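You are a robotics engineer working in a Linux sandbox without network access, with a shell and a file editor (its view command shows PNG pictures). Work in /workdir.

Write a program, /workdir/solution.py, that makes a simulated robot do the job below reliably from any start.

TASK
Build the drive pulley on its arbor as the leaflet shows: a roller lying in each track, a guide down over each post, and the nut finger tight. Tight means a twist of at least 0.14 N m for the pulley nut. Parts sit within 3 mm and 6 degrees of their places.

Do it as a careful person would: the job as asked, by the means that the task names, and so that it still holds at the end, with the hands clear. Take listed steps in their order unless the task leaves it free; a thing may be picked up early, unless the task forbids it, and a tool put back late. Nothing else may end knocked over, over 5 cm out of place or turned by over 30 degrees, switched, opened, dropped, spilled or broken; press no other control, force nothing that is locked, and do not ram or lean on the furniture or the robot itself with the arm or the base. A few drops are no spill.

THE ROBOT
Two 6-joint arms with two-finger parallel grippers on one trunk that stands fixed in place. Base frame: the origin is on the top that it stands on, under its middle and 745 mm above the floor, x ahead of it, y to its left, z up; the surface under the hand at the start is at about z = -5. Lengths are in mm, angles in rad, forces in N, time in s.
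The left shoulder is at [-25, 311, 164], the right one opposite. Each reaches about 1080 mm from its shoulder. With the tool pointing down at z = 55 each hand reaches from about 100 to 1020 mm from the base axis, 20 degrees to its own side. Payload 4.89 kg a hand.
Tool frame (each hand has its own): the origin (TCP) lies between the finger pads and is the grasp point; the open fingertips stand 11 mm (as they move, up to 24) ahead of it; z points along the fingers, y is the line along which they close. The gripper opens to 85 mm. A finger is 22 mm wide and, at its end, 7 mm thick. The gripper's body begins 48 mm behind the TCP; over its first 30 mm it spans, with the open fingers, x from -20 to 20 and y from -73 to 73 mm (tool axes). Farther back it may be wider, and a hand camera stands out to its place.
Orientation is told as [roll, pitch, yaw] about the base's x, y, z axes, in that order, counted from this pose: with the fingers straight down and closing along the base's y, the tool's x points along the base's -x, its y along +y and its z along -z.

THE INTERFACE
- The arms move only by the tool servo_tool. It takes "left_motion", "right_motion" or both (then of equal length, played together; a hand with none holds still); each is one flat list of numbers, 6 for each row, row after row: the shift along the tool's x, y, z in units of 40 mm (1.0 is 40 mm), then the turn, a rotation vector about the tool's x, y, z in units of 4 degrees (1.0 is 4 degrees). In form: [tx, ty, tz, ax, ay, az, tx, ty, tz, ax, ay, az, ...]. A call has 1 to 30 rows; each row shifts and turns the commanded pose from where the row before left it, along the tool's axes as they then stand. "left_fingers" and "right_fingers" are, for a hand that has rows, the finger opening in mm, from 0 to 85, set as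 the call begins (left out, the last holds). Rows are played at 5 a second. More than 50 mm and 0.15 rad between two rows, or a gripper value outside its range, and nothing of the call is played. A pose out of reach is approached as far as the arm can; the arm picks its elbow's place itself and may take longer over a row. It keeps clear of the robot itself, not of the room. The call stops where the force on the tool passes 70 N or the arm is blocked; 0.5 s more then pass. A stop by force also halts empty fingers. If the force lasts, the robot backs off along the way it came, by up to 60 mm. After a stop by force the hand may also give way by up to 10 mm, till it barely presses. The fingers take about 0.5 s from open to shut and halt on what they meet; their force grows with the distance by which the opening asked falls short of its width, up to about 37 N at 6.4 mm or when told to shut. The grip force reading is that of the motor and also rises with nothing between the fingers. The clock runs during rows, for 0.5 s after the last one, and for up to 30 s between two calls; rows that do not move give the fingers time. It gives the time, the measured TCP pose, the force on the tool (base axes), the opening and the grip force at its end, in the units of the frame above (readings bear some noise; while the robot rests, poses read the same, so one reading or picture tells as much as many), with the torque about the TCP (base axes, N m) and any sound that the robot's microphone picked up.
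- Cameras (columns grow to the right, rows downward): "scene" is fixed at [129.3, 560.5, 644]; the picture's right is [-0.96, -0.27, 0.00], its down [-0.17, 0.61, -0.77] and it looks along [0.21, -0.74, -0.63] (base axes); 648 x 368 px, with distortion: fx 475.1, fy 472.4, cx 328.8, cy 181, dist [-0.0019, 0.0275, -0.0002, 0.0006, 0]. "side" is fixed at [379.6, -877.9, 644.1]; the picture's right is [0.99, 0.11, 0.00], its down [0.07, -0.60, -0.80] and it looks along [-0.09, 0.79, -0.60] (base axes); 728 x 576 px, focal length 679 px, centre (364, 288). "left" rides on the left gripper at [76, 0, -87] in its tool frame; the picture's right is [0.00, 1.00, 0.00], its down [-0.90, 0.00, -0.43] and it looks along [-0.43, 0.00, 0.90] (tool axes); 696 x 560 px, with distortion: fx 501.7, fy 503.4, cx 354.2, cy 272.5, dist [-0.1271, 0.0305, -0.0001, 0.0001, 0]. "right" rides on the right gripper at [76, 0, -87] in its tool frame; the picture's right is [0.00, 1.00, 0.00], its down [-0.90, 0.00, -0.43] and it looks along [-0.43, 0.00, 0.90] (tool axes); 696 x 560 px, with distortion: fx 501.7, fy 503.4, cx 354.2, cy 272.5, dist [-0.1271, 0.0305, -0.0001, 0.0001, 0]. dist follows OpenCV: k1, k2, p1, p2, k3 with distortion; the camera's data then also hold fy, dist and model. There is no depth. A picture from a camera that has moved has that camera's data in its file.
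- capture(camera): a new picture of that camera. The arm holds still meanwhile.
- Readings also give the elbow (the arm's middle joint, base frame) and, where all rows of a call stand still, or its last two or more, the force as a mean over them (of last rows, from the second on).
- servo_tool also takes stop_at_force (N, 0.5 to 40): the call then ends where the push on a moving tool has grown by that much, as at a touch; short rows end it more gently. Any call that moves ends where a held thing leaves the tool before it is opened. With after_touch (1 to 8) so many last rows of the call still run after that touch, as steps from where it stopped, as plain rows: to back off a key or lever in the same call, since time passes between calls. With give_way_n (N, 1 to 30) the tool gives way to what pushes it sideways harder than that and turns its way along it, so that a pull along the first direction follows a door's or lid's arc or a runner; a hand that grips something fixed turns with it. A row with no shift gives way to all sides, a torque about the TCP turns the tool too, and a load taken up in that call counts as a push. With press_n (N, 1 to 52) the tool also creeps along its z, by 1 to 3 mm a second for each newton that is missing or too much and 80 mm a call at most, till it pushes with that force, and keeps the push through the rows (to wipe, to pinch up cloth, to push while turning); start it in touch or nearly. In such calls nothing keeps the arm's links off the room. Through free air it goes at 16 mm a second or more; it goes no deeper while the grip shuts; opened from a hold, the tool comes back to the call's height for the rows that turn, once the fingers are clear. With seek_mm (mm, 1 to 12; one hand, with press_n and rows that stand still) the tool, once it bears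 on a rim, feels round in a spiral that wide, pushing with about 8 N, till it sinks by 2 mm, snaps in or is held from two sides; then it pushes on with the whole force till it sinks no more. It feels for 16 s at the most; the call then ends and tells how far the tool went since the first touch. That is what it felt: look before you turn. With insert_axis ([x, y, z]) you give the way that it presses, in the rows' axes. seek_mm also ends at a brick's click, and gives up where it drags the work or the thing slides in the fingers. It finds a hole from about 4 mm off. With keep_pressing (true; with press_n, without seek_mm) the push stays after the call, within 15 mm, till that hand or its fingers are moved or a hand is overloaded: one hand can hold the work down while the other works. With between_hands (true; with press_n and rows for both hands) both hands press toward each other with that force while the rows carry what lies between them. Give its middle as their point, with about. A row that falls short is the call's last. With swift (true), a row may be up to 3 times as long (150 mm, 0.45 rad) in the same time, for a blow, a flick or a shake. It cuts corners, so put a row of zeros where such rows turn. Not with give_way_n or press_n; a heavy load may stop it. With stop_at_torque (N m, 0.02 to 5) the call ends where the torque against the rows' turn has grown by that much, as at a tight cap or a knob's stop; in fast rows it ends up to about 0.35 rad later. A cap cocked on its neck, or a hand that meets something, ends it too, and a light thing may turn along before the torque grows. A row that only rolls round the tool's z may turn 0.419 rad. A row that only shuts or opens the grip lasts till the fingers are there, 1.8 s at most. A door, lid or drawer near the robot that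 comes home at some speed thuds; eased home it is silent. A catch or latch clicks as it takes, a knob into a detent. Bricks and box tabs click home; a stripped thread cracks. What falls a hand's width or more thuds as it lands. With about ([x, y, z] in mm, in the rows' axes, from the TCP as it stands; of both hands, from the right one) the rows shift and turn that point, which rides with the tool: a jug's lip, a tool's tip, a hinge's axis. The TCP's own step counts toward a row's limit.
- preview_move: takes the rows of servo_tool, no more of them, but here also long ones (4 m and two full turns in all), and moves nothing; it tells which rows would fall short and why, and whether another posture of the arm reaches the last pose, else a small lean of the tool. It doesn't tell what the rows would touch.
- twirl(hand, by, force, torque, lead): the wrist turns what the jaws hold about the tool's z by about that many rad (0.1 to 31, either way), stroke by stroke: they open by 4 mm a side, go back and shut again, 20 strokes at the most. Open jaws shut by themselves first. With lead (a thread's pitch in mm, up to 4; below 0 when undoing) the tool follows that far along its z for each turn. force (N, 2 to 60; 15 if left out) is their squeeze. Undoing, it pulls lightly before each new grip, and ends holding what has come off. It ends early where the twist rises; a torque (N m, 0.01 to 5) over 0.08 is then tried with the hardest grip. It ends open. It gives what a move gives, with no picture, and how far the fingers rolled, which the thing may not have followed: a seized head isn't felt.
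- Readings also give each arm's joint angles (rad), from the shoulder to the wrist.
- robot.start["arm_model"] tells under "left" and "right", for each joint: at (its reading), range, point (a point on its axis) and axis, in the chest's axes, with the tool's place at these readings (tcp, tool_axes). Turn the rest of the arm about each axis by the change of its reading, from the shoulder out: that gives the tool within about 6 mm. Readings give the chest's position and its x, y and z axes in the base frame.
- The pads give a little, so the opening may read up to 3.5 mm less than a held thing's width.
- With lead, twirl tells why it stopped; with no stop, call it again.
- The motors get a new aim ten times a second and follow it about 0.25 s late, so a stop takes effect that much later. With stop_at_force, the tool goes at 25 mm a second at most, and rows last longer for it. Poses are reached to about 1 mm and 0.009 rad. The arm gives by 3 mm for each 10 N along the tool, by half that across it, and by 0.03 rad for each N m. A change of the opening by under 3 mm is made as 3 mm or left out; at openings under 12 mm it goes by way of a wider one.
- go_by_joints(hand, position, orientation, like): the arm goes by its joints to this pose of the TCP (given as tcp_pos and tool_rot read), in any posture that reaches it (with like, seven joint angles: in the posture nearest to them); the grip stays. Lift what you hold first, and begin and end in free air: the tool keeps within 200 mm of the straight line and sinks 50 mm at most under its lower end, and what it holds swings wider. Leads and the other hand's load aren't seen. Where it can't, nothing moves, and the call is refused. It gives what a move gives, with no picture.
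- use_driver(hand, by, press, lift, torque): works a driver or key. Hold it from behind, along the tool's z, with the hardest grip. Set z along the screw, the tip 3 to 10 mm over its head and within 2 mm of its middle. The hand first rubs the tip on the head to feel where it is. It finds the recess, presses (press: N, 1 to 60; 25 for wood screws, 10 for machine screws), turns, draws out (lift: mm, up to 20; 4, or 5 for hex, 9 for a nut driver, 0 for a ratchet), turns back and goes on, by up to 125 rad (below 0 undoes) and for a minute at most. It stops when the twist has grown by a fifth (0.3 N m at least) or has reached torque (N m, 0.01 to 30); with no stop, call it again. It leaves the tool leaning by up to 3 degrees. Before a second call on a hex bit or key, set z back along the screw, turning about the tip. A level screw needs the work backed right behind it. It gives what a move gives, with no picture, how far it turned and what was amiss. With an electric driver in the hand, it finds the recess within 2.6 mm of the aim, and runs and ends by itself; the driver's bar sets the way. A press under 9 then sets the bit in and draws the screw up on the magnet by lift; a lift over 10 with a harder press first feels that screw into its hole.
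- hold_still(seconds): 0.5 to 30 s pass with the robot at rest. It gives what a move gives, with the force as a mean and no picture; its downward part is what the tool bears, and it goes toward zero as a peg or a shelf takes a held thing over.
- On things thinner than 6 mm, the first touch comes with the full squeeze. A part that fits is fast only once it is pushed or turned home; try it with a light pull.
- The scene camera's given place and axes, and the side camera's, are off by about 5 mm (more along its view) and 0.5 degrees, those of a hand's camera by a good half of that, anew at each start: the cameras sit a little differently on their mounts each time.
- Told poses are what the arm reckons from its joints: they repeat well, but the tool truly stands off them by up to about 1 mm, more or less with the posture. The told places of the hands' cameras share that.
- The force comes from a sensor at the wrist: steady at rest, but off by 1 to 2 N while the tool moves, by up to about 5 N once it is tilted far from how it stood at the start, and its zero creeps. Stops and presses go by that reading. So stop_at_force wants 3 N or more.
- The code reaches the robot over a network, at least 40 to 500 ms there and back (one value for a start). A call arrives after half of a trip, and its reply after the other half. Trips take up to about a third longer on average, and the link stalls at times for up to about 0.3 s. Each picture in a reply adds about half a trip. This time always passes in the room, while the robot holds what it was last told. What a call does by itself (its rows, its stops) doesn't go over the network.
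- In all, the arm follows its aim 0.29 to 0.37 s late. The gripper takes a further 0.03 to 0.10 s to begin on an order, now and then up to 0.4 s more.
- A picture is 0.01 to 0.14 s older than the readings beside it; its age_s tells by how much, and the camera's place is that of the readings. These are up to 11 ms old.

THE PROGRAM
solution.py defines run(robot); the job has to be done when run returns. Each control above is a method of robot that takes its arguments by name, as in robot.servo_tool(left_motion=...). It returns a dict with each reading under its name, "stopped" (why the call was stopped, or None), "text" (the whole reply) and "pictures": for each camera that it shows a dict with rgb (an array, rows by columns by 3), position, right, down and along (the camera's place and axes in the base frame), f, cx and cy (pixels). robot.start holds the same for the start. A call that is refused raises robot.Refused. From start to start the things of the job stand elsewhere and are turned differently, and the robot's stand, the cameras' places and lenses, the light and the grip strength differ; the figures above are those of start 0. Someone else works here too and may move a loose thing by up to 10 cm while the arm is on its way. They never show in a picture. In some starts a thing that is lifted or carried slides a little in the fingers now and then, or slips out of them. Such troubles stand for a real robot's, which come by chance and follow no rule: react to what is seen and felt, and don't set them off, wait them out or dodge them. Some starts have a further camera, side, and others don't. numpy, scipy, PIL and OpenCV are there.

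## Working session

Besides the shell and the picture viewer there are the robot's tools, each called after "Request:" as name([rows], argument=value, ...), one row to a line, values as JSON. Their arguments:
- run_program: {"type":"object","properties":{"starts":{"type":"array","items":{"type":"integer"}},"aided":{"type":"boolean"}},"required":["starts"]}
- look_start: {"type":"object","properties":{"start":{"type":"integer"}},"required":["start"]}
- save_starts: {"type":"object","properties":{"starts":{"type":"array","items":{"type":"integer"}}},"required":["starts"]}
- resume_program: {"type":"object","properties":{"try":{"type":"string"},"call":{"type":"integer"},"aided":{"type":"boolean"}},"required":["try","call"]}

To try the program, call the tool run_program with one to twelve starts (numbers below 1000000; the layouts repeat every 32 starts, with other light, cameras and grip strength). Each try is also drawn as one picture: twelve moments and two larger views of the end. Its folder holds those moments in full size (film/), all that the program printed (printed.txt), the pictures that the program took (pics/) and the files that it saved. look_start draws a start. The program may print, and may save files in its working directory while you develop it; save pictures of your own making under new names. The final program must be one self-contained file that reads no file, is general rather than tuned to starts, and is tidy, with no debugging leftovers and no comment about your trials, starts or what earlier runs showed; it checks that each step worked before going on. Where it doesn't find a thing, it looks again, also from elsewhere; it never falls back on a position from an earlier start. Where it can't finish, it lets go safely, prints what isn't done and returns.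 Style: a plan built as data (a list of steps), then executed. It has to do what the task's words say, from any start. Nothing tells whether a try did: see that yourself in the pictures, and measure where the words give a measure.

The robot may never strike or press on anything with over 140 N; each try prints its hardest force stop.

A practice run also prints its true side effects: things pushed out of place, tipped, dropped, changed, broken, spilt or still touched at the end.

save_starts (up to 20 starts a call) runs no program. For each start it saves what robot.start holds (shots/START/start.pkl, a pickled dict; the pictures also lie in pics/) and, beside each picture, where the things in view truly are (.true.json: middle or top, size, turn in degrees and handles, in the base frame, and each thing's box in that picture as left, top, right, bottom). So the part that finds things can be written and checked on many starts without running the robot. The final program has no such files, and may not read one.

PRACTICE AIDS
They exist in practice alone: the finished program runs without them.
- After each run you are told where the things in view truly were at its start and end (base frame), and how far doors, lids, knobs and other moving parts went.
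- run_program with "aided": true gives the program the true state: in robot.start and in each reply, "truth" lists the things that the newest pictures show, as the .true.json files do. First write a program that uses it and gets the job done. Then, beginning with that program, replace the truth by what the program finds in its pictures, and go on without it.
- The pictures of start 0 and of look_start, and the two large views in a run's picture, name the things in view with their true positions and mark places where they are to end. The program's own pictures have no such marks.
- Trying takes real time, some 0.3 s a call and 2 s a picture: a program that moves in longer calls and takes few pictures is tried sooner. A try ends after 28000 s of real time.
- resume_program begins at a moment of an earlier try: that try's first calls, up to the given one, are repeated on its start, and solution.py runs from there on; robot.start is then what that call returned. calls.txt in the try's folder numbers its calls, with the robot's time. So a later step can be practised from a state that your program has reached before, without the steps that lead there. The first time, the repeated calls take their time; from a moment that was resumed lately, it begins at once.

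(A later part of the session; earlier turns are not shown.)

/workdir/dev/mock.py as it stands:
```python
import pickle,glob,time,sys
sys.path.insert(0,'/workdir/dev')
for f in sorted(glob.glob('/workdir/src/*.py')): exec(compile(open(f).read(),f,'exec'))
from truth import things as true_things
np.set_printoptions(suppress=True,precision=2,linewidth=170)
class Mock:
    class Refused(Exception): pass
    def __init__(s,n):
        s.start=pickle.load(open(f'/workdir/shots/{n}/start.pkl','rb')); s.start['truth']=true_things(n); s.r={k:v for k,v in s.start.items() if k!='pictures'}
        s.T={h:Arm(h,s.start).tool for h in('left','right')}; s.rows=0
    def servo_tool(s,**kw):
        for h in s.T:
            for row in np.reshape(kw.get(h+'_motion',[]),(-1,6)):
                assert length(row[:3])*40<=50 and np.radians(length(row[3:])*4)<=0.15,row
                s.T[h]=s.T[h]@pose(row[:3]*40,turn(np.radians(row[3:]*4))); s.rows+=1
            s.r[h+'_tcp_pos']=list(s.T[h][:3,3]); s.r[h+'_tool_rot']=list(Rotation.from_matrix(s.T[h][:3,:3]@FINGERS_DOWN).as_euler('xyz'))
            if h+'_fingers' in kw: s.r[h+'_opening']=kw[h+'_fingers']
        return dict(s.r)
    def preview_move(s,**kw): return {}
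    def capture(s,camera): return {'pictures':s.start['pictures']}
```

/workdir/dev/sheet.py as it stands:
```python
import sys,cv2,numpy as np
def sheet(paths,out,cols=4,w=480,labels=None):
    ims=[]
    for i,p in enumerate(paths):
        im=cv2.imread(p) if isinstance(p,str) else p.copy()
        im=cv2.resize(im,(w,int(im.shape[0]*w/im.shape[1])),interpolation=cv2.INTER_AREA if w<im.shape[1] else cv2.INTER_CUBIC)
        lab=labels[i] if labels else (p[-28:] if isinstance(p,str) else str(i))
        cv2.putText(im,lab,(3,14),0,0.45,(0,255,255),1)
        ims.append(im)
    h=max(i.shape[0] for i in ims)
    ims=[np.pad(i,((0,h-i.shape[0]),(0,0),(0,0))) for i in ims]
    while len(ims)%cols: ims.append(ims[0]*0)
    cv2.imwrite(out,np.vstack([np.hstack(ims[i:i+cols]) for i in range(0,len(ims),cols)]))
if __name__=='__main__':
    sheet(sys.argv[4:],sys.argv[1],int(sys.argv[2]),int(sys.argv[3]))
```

```bash
cd /workdir; cat src/50_rig.py src/45_find.py
```

```text
# ---------------------------------------------------------------- moving about

BODY_MARGIN, ARM_MARGIN, ROOM_MARGIN, TRAVEL_MARGIN = 6.0, 18.0, 12.0, 14.0
DETOURS = sorted(itertools.product((-1, 0, 35, 75, 130, 200, 290), (0, -80, 80, -170, 170)),    # upwards, outwards
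                 key=lambda detour: detour[0] + 0.6 * abs(detour[1]))
PARKINGS = [(swing, reach, 430.0, 0.0, 0.0, 0.0) for swing, reach in
            ((-1.2, 380), (-0.8, 380), (-1.7, 380), (-0.4, 380), (-2.3, 380), (0.0, 360), (-2.8, 380), (0.35, 340),
             (0.7, 340))]


def line(start, end, step=40.0, swing=0.13):
    """Poses along a straight line, without the first."""
    rotation = turn_of(start[:3, :3].T @ end[:3, :3])
    shift = end[:3, 3] - start[:3, 3]
    count = max(1, int(np.ceil(max(length(shift) / step, length(rotation) / swing))))
    return [pose(start[:3, 3] + shift * k / count, start[:3, :3] @ turn(rotation * k / count))
            for k in range(1, count + 1)]


def rows_through(start, tools):
    rows = []
    for before, after in zip([start, *tools], tools):
        step = inverse(before) @ after
        rows += [*step[:3, 3] / 40, *np.degrees(turn_of(step[:3, :3])) / 4]
    return [float(value) for value in rows]


def spaced(tools, step, swing):
    """Thins a dense path out to rows that are no longer than given, and shorter at its ends."""
    shifts = length(np.diff(tools[:, :3, 3], axis=0))
    turns = np.linalg.norm(np.diff(tools[:, :3, :3], axis=0), axis=(1, 2)) / np.sqrt(2)
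    progress = np.r_[0, np.cumsum(np.maximum(shifts / step, turns / swing))]
    paces = np.r_[0.5, np.ones(max(0, int(np.ceil(progress[-1] - 1.4)))), 0.6, 0.3]
    marks = np.cumsum(paces)[:-1] * progress[-1] / paces.sum()
    return tools[np.unique(np.r_[np.searchsorted(progress, marks), len(tools) - 1])]


class Rig:
    """The robot, and what it knows of the room."""

    def __init__(self, robot):
        self.robot = robot
        self.arms = [Arm(name, robot.start) for name in ("right", "left")]
        self.active = self.arms[0]
        self.parked = set()
        self.calibrated = []
        self.things = []
        self.table = -5.0         # roughly; it is measured on the arbor's base
        self.unseen_up_to = 275.0    # anything may stand this high until the table has been looked over
        self.wall = None          # (outward direction, distance)

    def other(self, arm):
        return self.arms[1 - self.arms.index(arm)]

    def note(self, reply):
        for arm in self.arms:
            arm.read(reply)
        return reply

    # ---- clearances

    def robot_room(self, arm, tools, opening):
        """The room to spare from the mast, the arm's own links, the wall and the leaflet, for each pose."""
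        upper, forearm, wrist = arm.link_balls(tools)
        hand = self._hand(arm, tools, opening, coarse=True)
        whole = np.concatenate([upper[:, 6:], forearm, wrist, hand], 1)
        room = np.min([gap_between(whole, MAST), gap_between(np.concatenate([wrist, hand], 1), upper),
                       gap_between(hand, forearm[:, :-1])], axis=0) - BODY_MARGIN
        if self.wall is not None:
            room = np.minimum(room, (self.wall[1] - whole[..., :3] @ self.wall[0] - whole[..., 3])[:, 8:].min(1))
        for thing in self.things:
            if thing.kind is LEAFLET:
                bulk = whole[:, whole[0, :, 3] > 0]
                room = np.minimum(room, (thing.distance(bulk[..., :3]) - bulk[..., 3]).min(1) - ROOM_MARGIN)
        return np.minimum(room, arm.leeway(tools))

    def room_from_other(self, arm, tools, opening, other_tool):
        whole = np.concatenate([*arm.link_balls(tools), self._hand(arm, tools, opening, coarse=True)], 1)
        return gap_between(whole, self.other(arm).all_balls(other_tool)) - ARM_MARGIN

    def gap_to_things(self, arm, tools, opening, ignore=()):
        """The gap between the hand, with its load, and the things on the table, for each pose."""
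        hand = np.concatenate([self._hand(arm, tools, opening), arm.link_balls(tools)[2]], 1)
        gaps = hand[..., 2] - hand[..., 3] - self.table - self.unseen_up_to
        for thing in self.things:
            near = length(hand[..., :3] - thing.place) - hand[..., 3] < thing.kind.radius + 20
            if thing not in ignore and near.any():
                gaps[near] = np.minimum(gaps[near], thing.distance(hand[near][:, :3]) - hand[near][:, 3])
        return gaps.min(1)

    @staticmethod
    def _hand(arm, tools, opening, coarse=False):
        hand = hand_balls(opening)
        if arm.load:
            hull = arm.load.kind.hull
            hand = np.vstack([hand, balls(carry_points(arm.load.frame, hull[::1 + len(hull) // 90]), 0)])
        if coarse:
            hand = np.vstack([hand[hand[:, 3] > 0], hand[hand[:, 3] == 0][::9]])
        places = np.einsum("nij,mj->nmi", tools[:, :3, :3], hand[:, :3]) + tools[:, None, :3, 3]
        return np.concatenate([places, np.broadcast_to(hand[:, 3:], places.shape[:2] + (1,))], -1)

    # ---- routes

    def paths(self, arm, goal, opening):
        """Yields the paths to a pose that are clear of everything but the other arm, the shortest first."""
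        ends = np.array([arm.tool, goal])
        room = min(self.robot_room(arm, ends, opening).min() - 2, 8)
        gap = min(self.gap_to_things(arm, ends, opening).min() - 2, TRAVEL_MARGIN)
        share = np.linspace(0, 1, 600)
        for rise, bulge in DETOURS:
            lifted = ends.copy()
            if rise >= 0:
                lifted[:, 2, 3] = ends[:, 2, 3].max() + rise
            postures = np.linspace(*arm.posture(lifted), len(share))
            postures[:, 1] += bulge * np.sin(PI * share)
            across = arm.tools(postures)
            across[:, 2, 3] = np.linspace(*lifted[:, 2, 3], len(share))
            path = np.concatenate([np.linspace(ends[0], lifted[0], 200), across, np.linspace(lifted[1], ends[1], 200)])
            samples = spaced(path, 20, 0.12)
            if (arm.leeway(samples).min() >= room and self.robot_room(arm, samples, opening).min() >= room
                    and self.gap_to_things(arm, samples, opening).min() >= gap):
                yield path

    def route(self, arm, paths, opening, other_tool):
        """Poses along the first of the paths that the other arm leaves clear, or None."""
        for path in paths:
            rooms = self.room_from_other(arm, np.array([path[0], *spaced(path, 20, 0.12)]), opening, other_tool)
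            if rooms[-1] > 0 and rooms.min() >= min(rooms[0] - 2, rooms[-1] - 2, 8):
                return list(spaced(path, 28 if arm.load else 39, 0.13))
        return None

    def accepts(self, arm, tools):
        """Whether the robot's own check lets the arm pass through these poses."""
        tools = tools[::-(1 + len(tools) // 30)][::-1]
        try:
            reply = self.robot.preview_move(**{arm.name + "_motion": rows_through(arm.aim, tools)})
        except self.robot.Refused:
            return False
        return not any("would fall short" in key for key in reply)

    def parkings(self, arm):
        stands = arm.tools(np.array(PARKINGS))
        return list(stands[self.robot_room(arm, stands, arm.opening) > 15]) if self.wall else []

    def stands_for(self, arm, tools, opening):
        """The poses in which the other arm may wait while this one takes the given poses."""
        other = self.other(arm)
        stands = self.parkings(other)
        if other in self.parked or not stands:
            stands.insert(0, other.tool)
        return [stand for stand in stands if self.room_from_other(arm, np.array(tools), opening, stand).min() > 0]

    def park(self, arm, stand):
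        """Takes an arm to a pose in which it waits. Tells whether there was a way."""
        way = self.route(arm, self.paths(arm, stand, arm.opening), arm.opening, self.other(arm).tool)
        if way is None or not self.accepts(arm, way):
            return False
        self.move(arm, way)
        self.parked.add(arm)
        return True

    def travel(self, arm, goal, then=(), fingers=None, sight=None):
        """Goes to a pose, with room left for the poses that follow. Tells whether there was a way."""
        other = self.other(arm)
        opening = arm.opening if fingers is None else fingers
        stands = [stand for stand in self.stands_for(arm, [goal, *then], opening)
                  if sight is None or gap_between(sight, other.all_balls(stand)) > 0]
        cramped = fingers is not None and self.gap_to_things(arm, arm.tool[None], fingers)[0] < 2
        paths, in_the_way = self.paths(arm, goal, arm.opening if cramped else opening), False
        for stand, paths in zip(stands, itertools.tee(paths, len(stands))):
            way = self.route(arm, paths, opening, stand)
            if way and (stand is other.tool or self.park(other, stand)):
                if not self.accepts(arm, way + list(then)):
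                    return False
                self.active = arm
                self.parked.discard(arm)
                self.move(arm, way + [goal], None if cramped else fingers)
                if cramped:
                    self.set_fingers(arm, fingers)
                return True
            in_the_way = in_the_way or bool(way)
        return (in_the_way and arm not in self.parked and any(self.park(arm, stand) for stand in self.parkings(arm))
                and self.travel(arm, goal, then, fingers, sight))

    # ---- motion

    def play(self, arm, tools, fingers=None, **options):
        """Plays rows through the given poses. Gives the reason if they were stopped."""
        if fingers is not None:
            options[arm.name + "_fingers"] = float(fingers)
        while len(tools):
            batch, tools = list(tools[:30]), list(tools[30:])
            options[arm.name + "_motion"] = rows_through(arm.aim, batch)
            stopped = self.note(self.robot.servo_tool(**options))["stopped"]
            arm.reckon_aim(arm.tool if stopped else batch[-1])
            if stopped and "left the tool" in stopped and not arm.load:    # bent fingertips only sprang back
                tools = batch[np.argmin([np.linalg.norm(tool - arm.tool) for tool in batch]):] + tools
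            elif stopped or length(arm.tool[:3, 3] - batch[-1][:3, 3]) > 9:
                return stopped or "the arm fell short"
        return None

    def move(self, arm, tools, fingers=None):
        stopped = self.play(arm, tools, fingers)
        if stopped:
            raise Setback(stopped)

    def set_fingers(self, arm, opening):
        self.play(arm, [arm.aim] * 3, opening)

    # ---- looking

    def snap(self, arm):
        picture = self.robot.capture(camera=arm.name)["pictures"][arm.name]
        other = self.other(arm)
        return View(picture, arm, np.vstack([MAST, other.all_balls(other.tool), arm.link_balls(arm.tool)[0]]))

    def look_at(self, target, distance, arms=None, like=None, unlike=(), spot=18.0):
        """Takes a picture of a point from above: with a tool turned as `like`, if possible, and from
        elsewhere than the eyes `unlike`. Gives None if no hand can get a clear sight of it."""
        leans = [0 * Z] + [turn(Z * k * PI / 4) @ X * lean for lean in (0.25, 0.5, 0.75) for k in range(8)]
        axes = np.array([turn(lean) @ turn(Z * k * PI / 6) @ FINGERS_DOWN @ turn(Y * CAMERA_TILT)
                         for lean in leans for k in range(12)])
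        eyes = target - distance * axes @ CAMERA_AXIS
        tools = np.array([pose(eye - axis @ CAMERA_PLACE, axis) for eye, axis in zip(eyes, axes)])
        cost = 4 * np.repeat(length(np.array(leans)), 12) + 1.5 * np.arccos(np.clip(-axes[:, 2, 2], -1, 1))
        if like is not None:
            cost = 10 * np.linalg.norm(axes - like, axis=(1, 2))
        for eye in unlike:
            cost += 12 * np.maximum(0, 0.45 - length(unit(eyes - target) - unit(eye - target)))
        choices = []
        for arm in arms or self.calibrated or self.arms:
            spin = abs(arm.posture(tools)[:, 5] - arm.posture(arm.tool)[5])
            choices += [(cost[k] + 0.2 * spin[k] + 1.2 * (arm is not self.active), k, arm)
                        for k in np.flatnonzero(arm.leeway(tools) > 8)]
        tries = 0
        for _, k, arm in sorted(choices, key=lambda choice: choice[0]):
            tool = tools[k:k + 1]
            sight = np.linspace([*target + 10 * Z, spot], [*eyes[k], 0], 14)
            in_the_way = [thing.distance(sight[2:, :3]) - sight[2:, 3] for thing in self.things
                          if length(thing.place[:2] - target[:2]) > 15 and thing.kind.radius > 50]
            if (self.robot_room(arm, tool, WIDE_OPEN) < 20 or self.gap_to_things(arm, tool, WIDE_OPEN) < TRAVEL_MARGIN
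                    or gap_between(sight, np.vstack([MAST, arm.link_balls(tool[0])[0]])) < 0
                    or np.min(in_the_way, initial=0) < -4):
                continue
            if self.travel(arm, tools[k], fingers=WIDE_OPEN, sight=sight):
                return self.snap(arm)
            tries += 1
            if tries == 15:
                break
        return None


# ---------------------------------------------------------------- recognising things

LEAST_MATCH, FAIR_MATCH, GOOD_MATCH = 0.33, 0.45, 0.68
BOARDS, RINGS = (ARBOR, RING_BOARD, ROLLER_BOARD), (SPACER, WASHER)


def level_for(view, place, detail):
    """How often the picture is to be halved for a pixel to span about `detail` millimetres."""
    return max(0, round(np.log2(view.scale(place) * detail)))


@dataclass
class Evidence:
    """What a picture shows of a thing that is supposed to be there."""
    edges: float = 0.0           # how well its edges show on the whole
    all_round: float = 0.0       # the same, judged mostly by its worst sides
    standing_out: float = 0.0    # by its colour
    in_sight: float = 0.0


def evidence(thing, view, hiders):
    kind, relief = thing.kind, view.relief(hiders)
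    points, tangents = outline(thing, view, relief)
    free, covered = view.open & (relief < thing.top), view.silhouette([thing])
    around = cv2.dilate(np.uint8(covered), None, iterations=int(2 + 3 * view.scale(thing.place))) > covered
    if len(points) < 12 or not (covered & free).any() or not (around & free).any():
        return Evidence()
    pixels, normals = drawn(thing.frame, view, points, tangents)
    agreement = view.edge_agreement(pixels[None], normals, level_for(view, thing.place, 0.35 + kind.radius / 250))[0]
    sectors = heading((pixels - view.project(thing.place)).T) // (PI / 4)
    by_sector = np.sort([agreement[sectors == sector].mean() for sector in np.unique(sectors)])
    colour = view.colours[kind.colour]
    return Evidence(agreement.mean(), np.average(by_sector, weights=[3, 4, 3, 2, 1, 1, 1, 1, 1][:len(by_sector)]),
                    colour[covered & free].mean() - 0.7 * colour[around & free].mean(),
                    min(len(points) / len(outline(thing, view)[0]), len(by_sector) / 8))


def match(thing, view, hiders):
    """How surely a picture shows a thing that was not known to be there, from 0 to 1."""
    seen = evidence(thing, view, hiders)
    doubt = ramp(seen.in_sight, 0.2, 0.8) if thing.kind.radius > 50 else ramp(seen.in_sight, 0.4, 0.9)
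    return float(seen.all_round * ramp(seen.standing_out, -0.1, 0.6) * doubt)


def resting_frames(kind, place, step):
    """The ways in which a thing can rest on a level at a place, `step` millimetres apart at its rim."""
    frames = []
    for topple in (0 * Z, *kind.topples):
        folds = kind.folds if not topple.any() else 1 + (topple is ON_SIDE and kind.folds != 1)
        count = int(np.ceil(2 * PI * kind.radius / folds / step)) if folds else 1
        lift = -(kind.hull @ turn(topple)[2]).min()
        frames += [pose(place + Z * lift, turn(Z * 2 * PI * k / count / max(folds, 1)) @ turn(topple))
                   for k in range(count)]
    return frames


def search(kind, frames, span, view, hiders):
    """The best match of a kind in a picture, within `span` millimetres of one of the frames, or None."""
    place = frames[0][:3, 3]
    level = level_for(view, place, 0.45 + kind.radius / 45)
    step = 1.3 * 2 ** level / view.scale(place)
    steps = np.arange(-span, span + step, step)
    shifts = grid(steps, steps, [0])
    guesses = []
    for frame in frames:
        points, tangents = rough_edges(kind, tuple(np.rint(12 * unit(local_points(frame, view.eye)))))
        pixels, normals = drawn(frame, view, points, tangents)
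        slopes = view.project(carry_points(frame, points) + np.array([[X], [Y]])) - pixels
        agreement = view.edge_agreement(pixels + np.tensordot(shifts[:, :2], slopes, 1), normals, level).mean(1)
        guesses.append(Thing(kind, shifted(frame, shifts[agreement.argmax()]), agreement.max()))
    guesses.sort(key=lambda guess: -guess.score)
    tried, found = [], []
    near = [thing for thing in hiders if thing.kind is not LEAFLET
            and length(thing.place - place) < thing.kind.radius + kind.radius + span + 10]
    for guess in guesses:
        if len(tried) == 4 or guess.score < max(0.3, 0.78 * guesses[0].score):
            break
        if any(np.linalg.norm((guess.frame - frame)[:3, :3]) * kind.radius < 5 * step for frame in tried):
            continue
        tried.append(guess.frame)
        thing = fit(guess, [view], MAYBE_LEANING if kind.topples else ROUGHLY_LEVEL, 2 * step, near)
        thing.score = match(thing, view, near)
        found.append(thing)
    return max(found, key=lambda thing: thing.score, default=None)


def spots(view, colour, size, height, allowed):
    """The places on a level where the picture shows a patch of a colour, of about that radius."""
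    radius = size * view.scale(view.on_level(view.centre, height))
    shrink = max(1, int(radius / 4))
    patches = cv2.resize(np.float32(view.colours[colour] * allowed), None, None, 1 / shrink, 1 / shrink, cv2.INTER_AREA)
    patches, radius = blurred(patches, 0.5 * radius / shrink), radius / shrink
    around = np.sort([ndimage.shift(patches, way, order=0) for way in circle(2 * radius, 12)], axis=0)
    standing_out = patches - around[5:9].mean(0)
    peaks = (standing_out == ndimage.maximum_filter(standing_out, int(1.8 * radius))) & (standing_out > 0.25)
    rows, columns = np.nonzero(peaks)
    order = np.argsort(-standing_out[peaks])[:16]
    pixels = (np.c_[columns, rows][order] + 0.5) * shrink - 0.5
    return view.on_level(pixels, height) if len(pixels) else []


def recognise(kinds, view, level, hiders, within=True):
    """The things of these kinds that a picture shows on a level or on a board there, the surest first."""
    allowed = view.open & within & (view.relief(hiders) < level + 13)
    found = []
    for kind in kinds:
        size = 0.9 * np.sqrt(np.prod(np.sort(np.ptp(kind.hull, axis=0))[1:])) / 2
        for spot in spots(view, kind.colour, size, level + 13, allowed):
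            sight = np.linspace(spot, view.eye, 40)
            if any(thing.distance(sight).min() < 5 for thing in hiders if thing.kind is LEAFLET):
                continue
            to_board = min([thing.distance(spot - 9 * Z) for thing in hiders if thing.kind in BOARDS], default=np.inf)
            supports = [(0, to_board > -3.5), (BOARD, to_board < 15), (RAIL_TOP - 3, to_board < 0 and kind in RINGS)]
            for height in itertools.compress(*zip(*supports)):
                place = view.on_level(view.project(spot), level + max(13, height + 8))
                frames = resting_frames(kind, np.r_[place[:2], level + height], 2.6 + kind.radius / 25)
                found.append(search(kind, frames, 3 + 0.6 * kind.radius, view, hiders))
    kept, taken = [], ~(view.open & within)
    for thing in sorted(filter(None, found), key=lambda thing: -thing.score * thing.kind.radius ** 0.4):
        covered = view.silhouette([thing]) & view.open
        if thing.score > LEAST_MATCH and taken[covered].mean() < 0.3:
            kept.append(thing)
            taken |= covered
    return kept


def locate(thing, views, hiders, table):
    """A thing as several pictures show it together; the first alone left its height and its tilt in doubt."""
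    ray, fits = views[0].eye - thing.place, []
    doubts = [(rise, (0, 0)) for rise in (0, 7, -7, 14, -14, 21)] + [(0, tilt) for tilt in circle(0.5, 8)]
    for rise, tilt in doubts:
        found = Thing(thing.kind, nudged(thing.frame, np.r_[0, 0, 0, tilt, 0]))
        found.frame = shifted(found.frame, ray * (rise + thing.foot - found.foot) / ray[2])
        for freedoms, reach in (UPRIGHT, 4), (ANYHOW, 2 + thing.kind.radius / 20), (ANYHOW, 1):
            found = fit(found, views, freedoms, reach, hiders)
        seen = evidence(found, views[-1], hiders)
        found.score = (seen.edges + seen.all_round) / 2 * ramp(seen.in_sight, 0.2, 0.5) * ramp(found.foot - table, -7, -3)
        fits.append(found)
        if found.score > GOOD_MATCH:
            break
    return max(fits, key=lambda found: found.score)


def likeliest_spin(things, pivot, view, hiders):
    """The motion by which some things have turned together about an upright, as their spoke-like edges show."""
    relief, edges = view.relief(things), []
    for thing in things:
        points, tangents = outline(thing, view, relief)
        edges.append((carry_points(thing.frame, points) - pivot, tangents @ thing.frame[:3, :3].T))
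    points, tangents = map(np.vstack, zip(*edges))
    spokes = abs(np.sum(unit(points * [1, 1, 0]) * tangents, 1)) > 0.5
    free, level = ~view.silhouette(hiders), level_for(view, pivot, 0.8)

    def merit(angle):
        pixels, normals = drawn(pose(pivot) @ spun(angle), view, points[spokes], tangents[spokes])
        agreement = view.edge_agreement(pixels[None], normals, level) * view.at(free, pixels)
        return (agreement.sum() + 8) * (1 - 0.3 * abs(angle) ** 0.5)

    return pose(pivot) @ spun(max(np.arange(-52, 53) * 0.02, key=merit) if spokes.any() else 0) @ pose(-pivot)


def find_leaflet(views, arbor):
    """The leaflet, which stands somewhere behind the arbor, by its border against the mat, or None."""
    foot, slope = np.linspace([-97, -200, 0], [-97, 200, 0], 16), np.linspace([-92, 0, 9], [-10, 0, 152], 8)
    border = np.vstack([foot, slope + 210 * Y, slope - 210 * Y])
    outward = 11 * np.repeat([-X, -X, Y, -Y], 8, axis=0)
    frames = np.array([arbor.frame @ pose(place, axes) for axes in map(turn, np.arange(-0.6, 0.61, 0.04)[:, None] * Z)
                       for place in grid(np.arange(200, 440, 12), np.arange(-264, 270, 12), [0])])
    scores = np.zeros(len(frames))
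    for view, (point, way) in itertools.product(views, zip(border, outward)):
        pixels = view.project(np.array([frames[:, :3] @ np.r_[point + side * way, 1] for side in (1, -1)]))
        outside, inside = view.at(view.colours["mat"], pixels)
        scores += (outside - inside) * view.at(view.open, pixels).all(0)
    if scores.max() < 12:
        return None
    mean = frames[scores > 0.93 * scores.max()].mean(0)
    return fit(Thing(LEAFLET, pose(mean[:3, 3]) @ spun(heading(mean[:3, 0]))), views, ON_LEVEL, 10)
```

```bash
cd /workdir; cat src/20_arm.py; cat dev/hooks.py; cat dev/build.sh dev/sm.sh dev/at.sh
```

```text
# ---------------------------------------------------------------- the arms

FINGERS_DOWN = np.diag([-1.0, 1.0, -1.0])
CAMERA_TILT = 0.444
CAMERA_PLACE = np.array([76.0, 0.0, -87.0])
CAMERA_AXIS = np.array([-np.sin(CAMERA_TILT), 0.0, np.cos(CAMERA_TILT)])
UPPER_ARM, FOREARM, SIDE_OFFSET, WRIST_LINK, TOOL_LENGTH = 425.0, 392.0, 134.0, 100.0, 242.0
WIDE_OPEN = 85.0
GIVE = 0.3    # mm for each newton
SLOP = np.repeat([0.7, 0.006], 3)


class Setback(Exception):
    """A step did not go as it should. The graver that is, the more of the step's attempts it uses up."""

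    def __init__(self, reason, gravity=1):
        super().__init__(reason)
        self.gravity = gravity


def fingertip(opening):
    """How far the fingertips stand ahead of the TCP."""
    return np.interp(opening, [0, 20, 28, 38, 50, 70, 85], [24.1, 24.0, 23.6, 22.6, 20.8, 16.0, 10.7])


def grid(xs, ys, zs):
    return np.stack(np.meshgrid(xs, ys, zs), -1).reshape(-1, 3).astype(float)


def balls(centres, radius):
    return np.concatenate([centres, np.full(centres.shape[:-1] + (1,), float(radius))], -1)


def capsule(start, end, radius, count):
    return balls(np.moveaxis(np.linspace(start, end, count), 0, -2), radius)


def hand_balls(opening):
    """The gripper as balls (x, y, z, radius) in the tool frame."""
    across = np.linspace(-11, 11, 7)
    finger = np.vstack([balls(grid(across, [0, 3.5, 7], [0]), 0),
                        balls(grid(across, [0, 7], [-3]), 0),
                        balls(grid(across[::2], [0, 7], [-8, -14, -21, -29, -37]), 0),
                        balls(grid([-5, 0, 5], [13.5], [-8, -14, -21, -29, -37]), 0),
                        capsule([-8, 11, -50], [-8, 24, -54], 11, 2), capsule([8, 11, -50], [8, 24, -54], 11, 2)])
    finger[:, :3] += [0, opening / 2, fingertip(opening)]
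    finger = np.vstack([finger, capsule([0, opening / 2 + 20, fingertip(opening) - 64], [0, 56, -76], 18, 3)])
    return np.vstack([finger, finger * [1, -1, 1, 1], capsule([0, -18, -70], [0, 18, -70], 22, 3),
                      capsule([0, 0, -120], [0, 0, -180], 41, 3), capsule([82, 0, -101], [55, 0, -115], 20, 2),
                      capsule([-44, 0, -97], [-44, 0, -112], 21, 2)])


MAST = np.vstack([capsule([0, 0, 10], [0, 0, 50], 55, 3), capsule([-80, 0, 100], [55, 0, 92], 34, 6),
                  capsule([-15, 0, 120], [-160, 0, 740], 30, 20), capsule([-130, 0, 840], [-100, 0, 840], 80, 2)])


def gap_between(these, those):
    """The least gap between two sets of balls, for each pose."""
    offsets = these[..., :, None, :3] - those[..., None, :, :3]
    return (length(offsets) - these[..., :, None, 3] - those[..., None, :, 3]).min((-1, -2))


class Arm:
    """One arm's state and kinematics. A posture is (swing, reach, height, pitch, lean, spin) of its wrist."""

    def __init__(self, name, start):
        self.name = name
        self.base = np.add(start["chest position"], start["arm_model"][name]["point"][0])
        self.mirror = np.array([1, -np.sign(self.base[1]), 1])
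        self.mount = np.zeros(6)    # how its camera sits off its told place
        self.load = None            # the held Thing, with its frame in the tool's
        self.grasp = None           # how that was taken
        self.read(start)
        self.aim = self.tool        # the commanded pose

    def read(self, reply):
        axes = Rotation.from_euler("xyz", reply[self.name + "_tool_rot"]).as_matrix() @ FINGERS_DOWN
        self.tool = pose(reply[self.name + "_tcp_pos"], axes)
        self.opening = reply[self.name + "_opening"]
        self.force = np.array(reply[self.name + "_force"])
        self.torque = np.array(reply[self.name + "_ft_torque"])

    def reckon_aim(self, intended):
        """The tool rests a little off the commanded pose, which is therefore not told by one reading."""
        offset = np.r_[(intended - self.tool)[:3, 3], turn_of(intended[:3, :3] @ self.tool[:3, :3].T)]
        self.aim = nudged(self.tool, 0.8 * np.clip(offset, -SLOP, SLOP))

    def reckon_aim_pressed(self):
        """After the robot has pressed downwards by itself, the commanded pose lies deeper by what the arm gives."""
        self.aim = shifted(self.tool, -GIVE * max(self.force[2], 0) * Z)

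    @property
    def holds(self):
        """Whether it has a load, and that is still between the fingers."""
        return bool(self.load) and self.opening > self.grasp.width - 2.5

    @property
    def held(self):
        """Its load, where that is now."""
        return Thing(self.load.kind, self.tool @ self.load.frame)

    @staticmethod
    def _axes(swing, pitch):
        ahead = np.stack([np.cos(swing), np.sin(swing), 0 * swing], -1)
        link = ahead * np.cos(pitch)[..., None] - Z * np.sin(pitch)[..., None]
        return ahead, np.cross(Z, ahead), link

    def posture(self, tools):
        along, side = tools[..., :3, 2] * self.mirror, tools[..., :3, 0] * self.mirror
        wrist = (tools[..., :3, 3] - self.base) * self.mirror - TOOL_LENGTH * along
        reach = np.sqrt(np.maximum(wrist[..., 0] ** 2 + wrist[..., 1] ** 2 - SIDE_OFFSET ** 2, 1))
        swing = wrapped(np.arctan2(wrist[..., 1], wrist[..., 0]) - np.arctan2(SIDE_OFFSET, reach))
        pitch = np.arctan2(-along[..., 0] * np.cos(swing) - along[..., 1] * np.sin(swing), -along[..., 2])
        _, inward, link = self._axes(swing, pitch)
        lean = np.arcsin(np.clip(-np.sum(along * inward, -1), -1, 1))
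        spin = np.arctan2(np.sum(side * np.cross(link, along), -1), -np.sum(side * link, -1))
        return np.stack([swing, reach, wrist[..., 2], pitch, lean, spin], -1)

    def tools(self, postures):
        swing, reach, height, pitch, lean, spin = np.moveaxis(postures[..., None], -2, 0)
        ahead, inward, link = self._axes(swing[..., 0], pitch[..., 0])
        along = -np.cross(link, inward) * np.cos(lean) - inward * np.sin(lean)
        side = -link * np.cos(spin) + np.cross(link, along) * np.sin(spin)
        place = ahead * reach + inward * SIDE_OFFSET + Z * height + TOOL_LENGTH * along
        side, along = side * self.mirror, along * self.mirror
        result = np.tile(np.eye(4), postures.shape[:-1] + (1, 1))
        result[..., :3, :] = np.stack([side, np.cross(along, side), along, place * self.mirror + self.base], -1)
        return result

    def leeway(self, tools):
        """How far each pose lies within the arm's range; angles count as arcs of 200 mm radius."""
        swing, reach, height, pitch, lean, spin = np.moveaxis(self.posture(tools), -1, 0)
        span = np.hypot(reach - WRIST_LINK * np.cos(pitch), height + WRIST_LINK * np.sin(pitch))
        return np.min([reach - 115, span - 155, UPPER_ARM + FOREARM - 5 - span,
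                       200 * (2.93 - abs(swing)), 200 * (1.23 - abs(lean)), 200 * (2.98 - abs(spin))], axis=0)

    def link_balls(self, tools):
        """The links as balls, for each tool pose: those up to the elbow, the forearm, and the wrist."""
        swing, reach, height, pitch = np.moveaxis(self.posture(tools)[..., :4, None], -2, 0)
        ahead, inward, link = self._axes(swing[..., 0], pitch[..., 0])
        ahead, inward, link = ahead * self.mirror, inward * self.mirror, link * self.mirror
        wrist = self.base + ahead * reach + Z * height + inward * SIDE_OFFSET
        reach, height = reach - WRIST_LINK * np.cos(pitch), height + WRIST_LINK * np.sin(pitch)
        span = np.hypot(reach, height)
        cosine = (UPPER_ARM ** 2 + span ** 2 - FOREARM ** 2) / (2 * UPPER_ARM * span)
        slope = np.arctan2(reach, height) - np.arccos(np.clip(cosine, -1, 1))
        base = self.base + 0 * ahead
        elbow = base + UPPER_ARM * (ahead * np.sin(slope) + Z * np.cos(slope))
        end, along = base + ahead * reach + Z * height, tools[..., :3, 2]
        upper = [capsule(base - 155 * Z, base - 125 * Z, 72, 2), capsule(base - 90 * Z, base + 25 * Z, 62, 4),
                 capsule(base + 50 * inward, base + 155 * inward, 62, 4),
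                 capsule(base + 138 * inward, elbow + 138 * inward, 52, 10),
                 capsule(elbow + 20 * inward, elbow + 150 * inward, 60, 4)]
        lower = [capsule(end - 15 * inward, end + 125 * inward, 42, 4), capsule(wrist - 110 * link, wrist, 42, 3),
                 capsule(wrist - 25 * along, wrist + 35 * along, 42, 2)]
        return np.concatenate(upper, -2), capsule(elbow, end, 42, 10), np.concatenate(lower, -2)

    def all_balls(self, tool):
        hand = hand_balls(WIDE_OPEN)
        hand = np.vstack([hand[hand[:, 3] > 0], capsule([0, -48, 0], [0, 48, 0], 22, 3)])
        return np.vstack([*self.link_balls(tool), np.c_[carry_points(tool, hand[:, :3]), hand[:, 3]]])


# ======== development hooks
import pickle, time, traceback
np.set_printoptions(suppress=True, precision=2, linewidth=170)
import builtins
LOG = open('log.txt', 'w')
def print(*a):
    builtins.print(*a, file=LOG, flush=True)
    if not str(a[0]).startswith(' '): builtins.print(*a)
DEV = {'n': 0, 'tag': '', 'truth': None, 'm': (0, 0, 0), 'drops': {}}
DROP = 0.0
_init = View.__init__
def _vinit(self, picture, arm, bodies):
    _init(self, picture, arm, bodies)
    DEV['n'] += 1; self.n = DEV['n']
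    d = {k: v for k, v in picture.items() if k != 'rgb'}
    pickle.dump(dict(picture=d, arm=arm.name, tool=arm.tool, opening=arm.opening, mount=arm.mount, bodies=bodies, truth=DEV['truth'],
                     png=cv2.imencode('.png', self.rgb)[1], tag=DEV['tag'], load=arm.load and (arm.load.kind.name, arm.load.frame),
                     things=[(t.kind.name, t.frame, bool(t.seat)) for t in DEV['rig'].things], table=DEV['rig'].table), open('v%03d.pkl' % DEV['n'], 'wb'))
    print('  view', DEV['n'], arm.name, DEV['tag'], 'eye', self.eye.round())
View.__init__ = _vinit
class Spy:
    def __init__(s, robot): s.r = robot; s.start = robot.start; s.Refused = robot.Refused; s.calls = 0
    def __getattr__(s, name):
        def call(**kw):
            h = 'left' if 'left_motion' in kw else 'right'; arm = [a for a in DEV['rig'].arms if a.name == h][0]; rows = kw.get(h + '_motion', [])
            stage = sum(bool(t.seat) for t in DEV['rig'].things)
            if DROP and name == 'servo_tool' and arm.load and DEV['tag'] == 'place' and len(rows) > 36 and len(kw) == 1 and stage not in DEV['drops'] and DEV['drops'].setdefault(stage, np.random.rand() < DROP * (0.5 if arm.load.kind is ROLLER else 1)):
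                n = len(rows) // 6; k = np.random.randint(max(1, n - 14), n - 3); m, f = h + '_motion', h + '_fingers'
                s.r.servo_tool(**{m: rows[:6 * k]}); r = s.r.servo_tool(**{m: rows[6 * k:6 * k + 18], f: arm.opening + 8})
                r = s.r.servo_tool(**{m: [0.] * 18, f: arm.opening - 7}); s.calls += 2; r['stopped'] = 'TEST DROP %s at r %.0f' % (arm.load.kind.name, DEV['rig'].off_axis(np.array(r[h + '_tcp_pos'])))
            else: r = getattr(s.r, name)(**kw)
            s.calls += 1
            if name == 'capture': DEV['truth'] = r.get('truth')
            elif name == 'preview_move':
                for k in r:
                    if 'short' in k: print('  #%d preview' % s.calls, k, str(r[k])[:150])
            else:
                h = kw.get('hand') or ('left' if 'left_motion' in kw else 'right')
                known = ('left_', 'right_', 'chest', 'clock', 'text', 'pictures', 'stopped', 'truth', 'left joints', 'right joints')
                print('  #%d' % s.calls, name, h, len(kw.get(h + '_motion', [])) // 6, {k: v for k, v in kw.items() if 'motion' not in k and k not in ('hand', 'insert_axis')} or '', r[h + '_tcp_pos'], 'F', r[h + '_force'], *(['T', r[h + '_ft_torque']] if DEV.get('T') else []), 'o', r[h + '_opening'], 't', r['clock'],
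                      (r['stopped'] or '').replace('the force on the tool changed by as much as was asked','TOUCH').split('; the commanded')[0][:200], {k: v for k, v in r.items() if not k.startswith(known)} or '')
            return r
        return call
_rinit = Rig.__init__
def _riginit(self, robot):
    DEV['rig'] = self; _rinit(self, Spy(robot))
Rig.__init__ = _riginit
def rv(F): return np.degrees(turn_of(F[:3,:3])).round(1)
def wrap(cls, name, after=None, before=None):
    f = getattr(cls, name)
    def g(self, *a, **k):
        old = DEV['tag']; DEV['tag'] = name; t = time.process_time(); b = before(self, *a, **k) if before else None
        try: r = f(self, *a, **k)
        except Setback as e:
            if not hasattr(e, 'told'): e.told = 1; print('! #%d v%d %s: %s' % (self.robot.calls, DEV['n'], name, str(e)[:90]))
            raise
        finally: DEV['tag'] = old
        try: print(' >', name, 'cpu %.1f' % (time.process_time() - t), *(after(self, r, b, *a, **k) if after else ()))
        except Exception as e: print(' hook error', name, e)
        return r
    setattr(cls, name, g)
    for i, s in enumerate(PLAN):
        if s[1] is f: PLAN[i] = (s[0], g, *s[2:])
def tl(ts): return ['%s%s%.2f' % (t.kind.name.split()[-1 if t.kind not in (ROLLER, SPACER) else -2], t.place.round().astype(int), t.score) for t in ts]
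wrap(Bench, 'find_arbor'); wrap(Bench, 'find_surroundings')
wrap(Bench, 'calibrate', lambda s, r, b: [s.one(ARBOR).place, {a.name: a.mount * [1, 1, 1, 57, 57, 57] for a in s.calibrated}])
wrap(Bench, 'survey', lambda s, r, b: tl(s.things))
wrap(Bench, 'study', lambda s, r, b, v: tl(r))
wrap(Hands, 'reach_for', lambda s, r, b, t, v, g: [t.kind.name, t.place, 'moved', t.place - b[:3, 3], rv(t.frame @ inverse(b)), 'foot %.1f m %.2f' % (t.foot - s.table, DEV['m'][0]), r and (r.arm.name, round(r.cost, 1), r.opening, r.fitting or r.down)], lambda s, t, v, g: t.frame.copy())
wrap(Hands, 'take'); wrap(Hands, 'set_down')
wrap(Hands, 'measure_hold', lambda s, r, b, a: [a.load.place - b[:3, 3], rv(a.load.frame @ inverse(b))], lambda s, a: a.load.frame.copy())
wrap(Builder, 'measure_stack', lambda s, r, b, *a: ['%s %s %s' % (t.kind.name, t.place - F[:3, 3], rv(t.frame @ inverse(F))[2]) for t, F in b if t.frame is not F and t.kind.radius > 50], lambda s, *a: [(t, t.frame) for t in s.things])
wrap(Builder, 'sink', lambda s, r, b, arm, goal, *a: [r, 'off goal', arm.tool[:3, 3] - goal[:3, 3]])
wrap(Builder, 'sits', lambda s, r, b, part, v: [part.kind.name, r, 'm %.2f' % DEV['m'][0], 'c %.2f' % DEV['m'][2], 'off', DEV['m'][1] - part.place])
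wrap(Builder, 'make_room'); wrap(Builder, 'clear_away')
_evidence = evidence
def evidence(thing, *a):
    r = _evidence(thing, *a); DEV['m'] = r.edges, thing.place, r.standing_out; return r
_locate = locate
def locate(thing, *a):
    r = _locate(thing, *a); DEV['m'] = r.score, r.place; print(' > locate', r.kind.name, r.place, 'up', r.frame[2, :3], '%.2f' % r.score); return r
wrap(Builder, 'place'); wrap(Builder, 'fetch'); wrap(Builder, 'mount', lambda s, r, b, seat: [seat.kind.name, '=' * 30])
_run = run
def run(robot):
    t = time.process_time(); w = time.time()
    try: _run(robot)
    except Exception: print('CRASH', traceback.format_exc()[-120:]); print(' ', traceback.format_exc())
    print('wall %.0f cpu %.0f views %d calls %d' % (time.time() - w, time.process_time() - t, DEV['n'], DEV['rig'].robot.calls))
cd /workdir; cat src/*.py dev/hooks.py | sed "s/^DROP = .*/DROP = ${1:-0}/" > solution.py; python -c "import solution"; rm -rf __pycache__
# one line per mounted part: sinks, checks
for r in "$@"; do echo "== $r"; awk '/> reach_for/{match($0,/foot [^(]*/); p=substr($0,RSTART+5,RLENGTH-6); match($0,/np.float64\([0-9.]*/); printf "[%s c%s]", p, substr($0,RSTART+11,RLENGTH-11)} /> set_down/{printf " SD "} /seek_mm/{printf " W"} /> sink/{s=$0; sub(/\].*/,"",s); n=split(s,a," "); printf " %s%s", ($5~/True/?"":"x"), a[n]} /press_n.: [35]/{printf " P"} /twirl/{printf " T"} /> sits/{match($0,/(True|False) m [-0-9.]*/); printf " %s", substr($0,RSTART,RLENGTH)} /^!/{printf " !"} /> mount/{printf " %s\n", $6} END{print ""}' /workdir/runs/$r/log.txt | sed 's/True m /+/g; s/False m /NO/g; s/ m / /g' | tr '\n' ';'; echo; done
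# log round a call: at.sh RUN from to
awk -v a=$2 -v b=$3 '{if (match($0,/^  #[0-9]+/)) n=substr($0,4,RLENGTH-3)+0} n>=a&&n<=b' /workdir/runs/$1/log.txt | awk '/preview/{if(p++<1)print substr($0,1,20) substr($0,index($0,"(row"),60); next}{p=0;print}' | sed "s/servo_tool //; s/_fingers//; s/stop_at_force/saf/; s/stopped in row//; s/(left hand)//; s/(right hand)//; s/np.float64//g; s/ eye .*//; s/{'stops so far.*//; s/ cpu [0-9.]*//; s/ t [0-9.]* / /" | cut -c1-${4:-170}
```

```bash
cd /workdir/dev; sh sm.sh 029_start23 029_start39; cat wh.py gr.py data.py | head -120
```

```text
== 029_start23
[18.1 0.76 c0.1] 0.66 +0.88 spacer;[9.0 0.78 c17.4] ![8.9 0.71 c15.2] ![9.1 0.68 c20.6] ! NO0.03[0.8 0.66 c29.0] ! NO0.03[0.9 0.73 Non c][1.2 0.65 Non c][1.4 0.66 Non c][0.8 0.73 Non c] !;
== 029_start39
[7.0 0.60 c11.3] SD [0.6 0.85 c0.1] SD [19.6 0.88 c0.2] ! NO0.33[9.4 0.85 c0.1] 1.26 +0.92 spacer;[1.3 0.71 c0.1] 1.21 +0.89 bush;[0.8 0.75 c0.1] 28.32 P +0.73 half;[1.2 0.88 c0.1] 5.49 +0.80 weight;[0.8 0.88 c0.2] 5.3 +0.79 weight;[1.1 0.87 c0.4] ![0.4 0.88 c0.5] 6.02 +0.81 weight;[0.8 0.90 c0.6] 5.74 +0.77 weight;[0.3 0.88 c0.5] 5.44 +0.81 weight;[1.3 0.88 c0.2] 5.78 +0.80 weight;[0.6 0.86 c0.1] 0.31 +0.80 plate;[0.7 0.81 c1.4] -1.29 +0.85 guide;[0.5 0.86 c1.5] ! NO0.13[0.6 0.84 c0.8] -1.21 +0.86 guide; NO0.08 ! NO0.12 !;
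from data import *
# wh.py run word from: views that truly show a kind
r=sys.argv[1]; o=[]
for f in sorted(glob.glob(f'/workdir/runs/{r}/v*.pkl'))[int(sys.argv[3])-1:]:
    d=pickle.load(open(f,'rb'))
    for t in d['truth'] or []:
        if sys.argv[2] in t['name']: o.append(f[-7:-4]+d['arm'][0]+'%d'%length(np.array(t['centre'])-d['picture']['position'])); T=t
print(*o[:25]); print(T)
from data import *
# gr.py run:view[,view]:KIND ... : examine + plan grasps
for a in sys.argv[1:]:
    r,ns,k=a.split(':'); k=globals()[k]; ns=[int(n) for n in ns.split(',')]
    b,arm,v=rig_at(r,ns[0]); b.astray[k]=0; b.things=[t for t in b.things if t.score<2]
    seen=[t for t in b.study(v) if t.kind is k]
    if not seen: print(a,'not seen'); continue
    t=min(seen,key=lambda t:length(v.project(t.place)-v.centre))
    vs=[v]+[load_view('/workdir/runs/%s/v%03d.pkl'%(r,n)) for n in ns[1:]]
    ok=b.examine(t,vs); t0=time.time()
    g=list(itertools.islice(b.grasps(t,()),2))
    print(a,ok,t.place,t.frame[2,:3],'leaflet %.1f'%b.one(LEAFLET).distance(carry_points(t.frame,k.hull)).min(),'%.0fs'%(time.time()-t0),[(x.arm.name,round(float(x.cost),1),x.opening,x.fitting,x.hold[:3,3]) for x in g])
from mock import *
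from sheet import sheet
import os,re
START=pickle.load(open('/workdir/shots/0/start.pkl','rb'))
KINDS={k.name:k for k in list(globals().values()) if isinstance(k,Kind)}
def load_view(f,arms=None):
    d=pickle.load(open(f,'rb')); a=Arm(d['arm'],START) if arms is None else arms.setdefault(d['arm'],Arm(d['arm'],START))
    a.tool=d['tool']; a.opening=d['opening']; a.mount=d['mount'].copy()
    v=View({**d['picture'],'rgb':cv2.imdecode(d['png'],1)},a,d['bodies']); v.d=d; v.name=f[-22:]; return v
def load_run(r):
    arms={}; return [load_view(f,arms) for f in sorted(glob.glob(f'/workdir/runs/{r}/v*.pkl'))]
def bgr(v): return v.rgb[:,:,::-1].copy()
RUNS=['008_start0','008_start8']+['009_start%d'%k for k in (25,2,4,10,14,15,20,21,23,24,28,30)]
def from_truth(t):
    k=KINDS[t['name']]; c=np.array(t['centre']); y=np.radians(t['yaw']); lo,hi=t['foot_top_z']
    if k in(LEAFLET,RING_BOARD,ROLLER_BOARD): return Thing(k,pose([*c[:2],lo],turn(Z*(y+PI/2))))
    if k in(HALF,PLATE): return Thing(k,pose([*c[:2],lo],turn(Z*(y+PI/6))))
    if k is ROLLER and hi-lo>18.5: return Thing(k,pose(c,turn(Z*y)@turn(Y*PI/2)))
    if k is BUSH and t['tilt']>45: return Thing(k,pose(c,turn(Z*y)@turn(X*PI/2)))
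    return Thing(k,pose(c,turn(Z*y)))
def run_truth(vs):
    out={}
    for v in vs:
        for t in v.d['truth'] or []: out[(t['name'],tuple(np.round(np.array(t['centre'][:2])/4)))]=t
    return [from_truth(t) for t in out.values() if t['name'] in KINDS]
def overlay(v,things,scale=1,crop=None,hiders=(),labels=True,gamma=.75):
    im=(255*(bgr(v)/255.)**gamma).astype(np.uint8); im[~v.open]=im[~v.open]*0.7+np.array([40,0,0])
    lo=np.zeros(2,int)
    if crop is not None:
        c=v.project(crop[0]); r=crop[1]*v.scale(crop[0]); lo=np.rint(c-r).astype(int); n=int(2*r)
        im=cv2.warpAffine(im,np.float32([[1,0,-lo[0]],[0,1,-lo[1]]]),(n,n)); scale=crop[2]/n
    im=cv2.resize(im,None,fx=scale,fy=scale,interpolation=cv2.INTER_CUBIC)
    for t in things:
        P,_=outline(t,v,v.relief([h for h in hiders if h is not t]))
        for q in (v.project(carry_points(t.frame,P))-lo+.5)*scale-.5: cv2.circle(im,tuple(int(round(x)) for x in q),1 if scale>2.5 else 0,(255,0,255),-1)
        if labels and len(P): cv2.putText(im,t.kind.name.split()[-1 if t.kind not in(ROLLER,SPACER) else -2]+(' %.2f'%t.score if getattr(t,'score',0) else ''),tuple(int(x) for x in (v.project(t.place)-lo)*scale+12),0,.4,(0,255,255),1)
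    return im
def load_old(n,R='005_start11'):
    d=pickle.load(open(f'/workdir/runs/{R}/{n}.pkl','rb')); return d
def rig_at(run,n,other=None):
    """A mock Builder in the state of a saved view."""
    v=load_view('/workdir/runs/%s/v%03d.pkl'%(run,n)); m=Mock(0); b=Builder(m); d=v.d
    b.things=[Thing(KINDS[k],F,0.5,f or None) for k,F,f in d['things']]; b.table=d['table']; b.unseen_up_to=0
    ar=b.one(ARBOR); b.wall=ar.frame[:3,0],ar.frame[:3,0]@ar.place+WALL_BEHIND_ARBOR
    arm=[a for a in b.arms if a.name==d['arm']][0]; o=b.other(arm); b.active=arm; b.calibrated={a:0 for a in b.arms}
    def put(a,T,op):
        a.tool=a.aim=m.T[a.name]=T; a.opening=op; m.r[a.name+'_opening']=op
    put(arm,d['tool'],d['opening']); arm.mount=d['mount']
    ps=o.tools(np.array(PARKINGS)); put(o,ps[0] if other is None else ps[np.argmin(length(ps[:,:3,3]-other))],85.); b.parked.add(o)
    v.arm=arm
    return b,arm,v
SEATS=[s[2] for s in PLAN if len(s)>2]
def stack_at(run,n):
    b,arm,v=rig_at(run,n); k=0
    for t in b.things:
        if t.seat: t.seat=SEATS[k]; k+=1
    load=[Thing(KINDS[v.d['load'][0]],v.tool@v.d['load'][1])] if v.d['load'] else []
    return b,v,load
```

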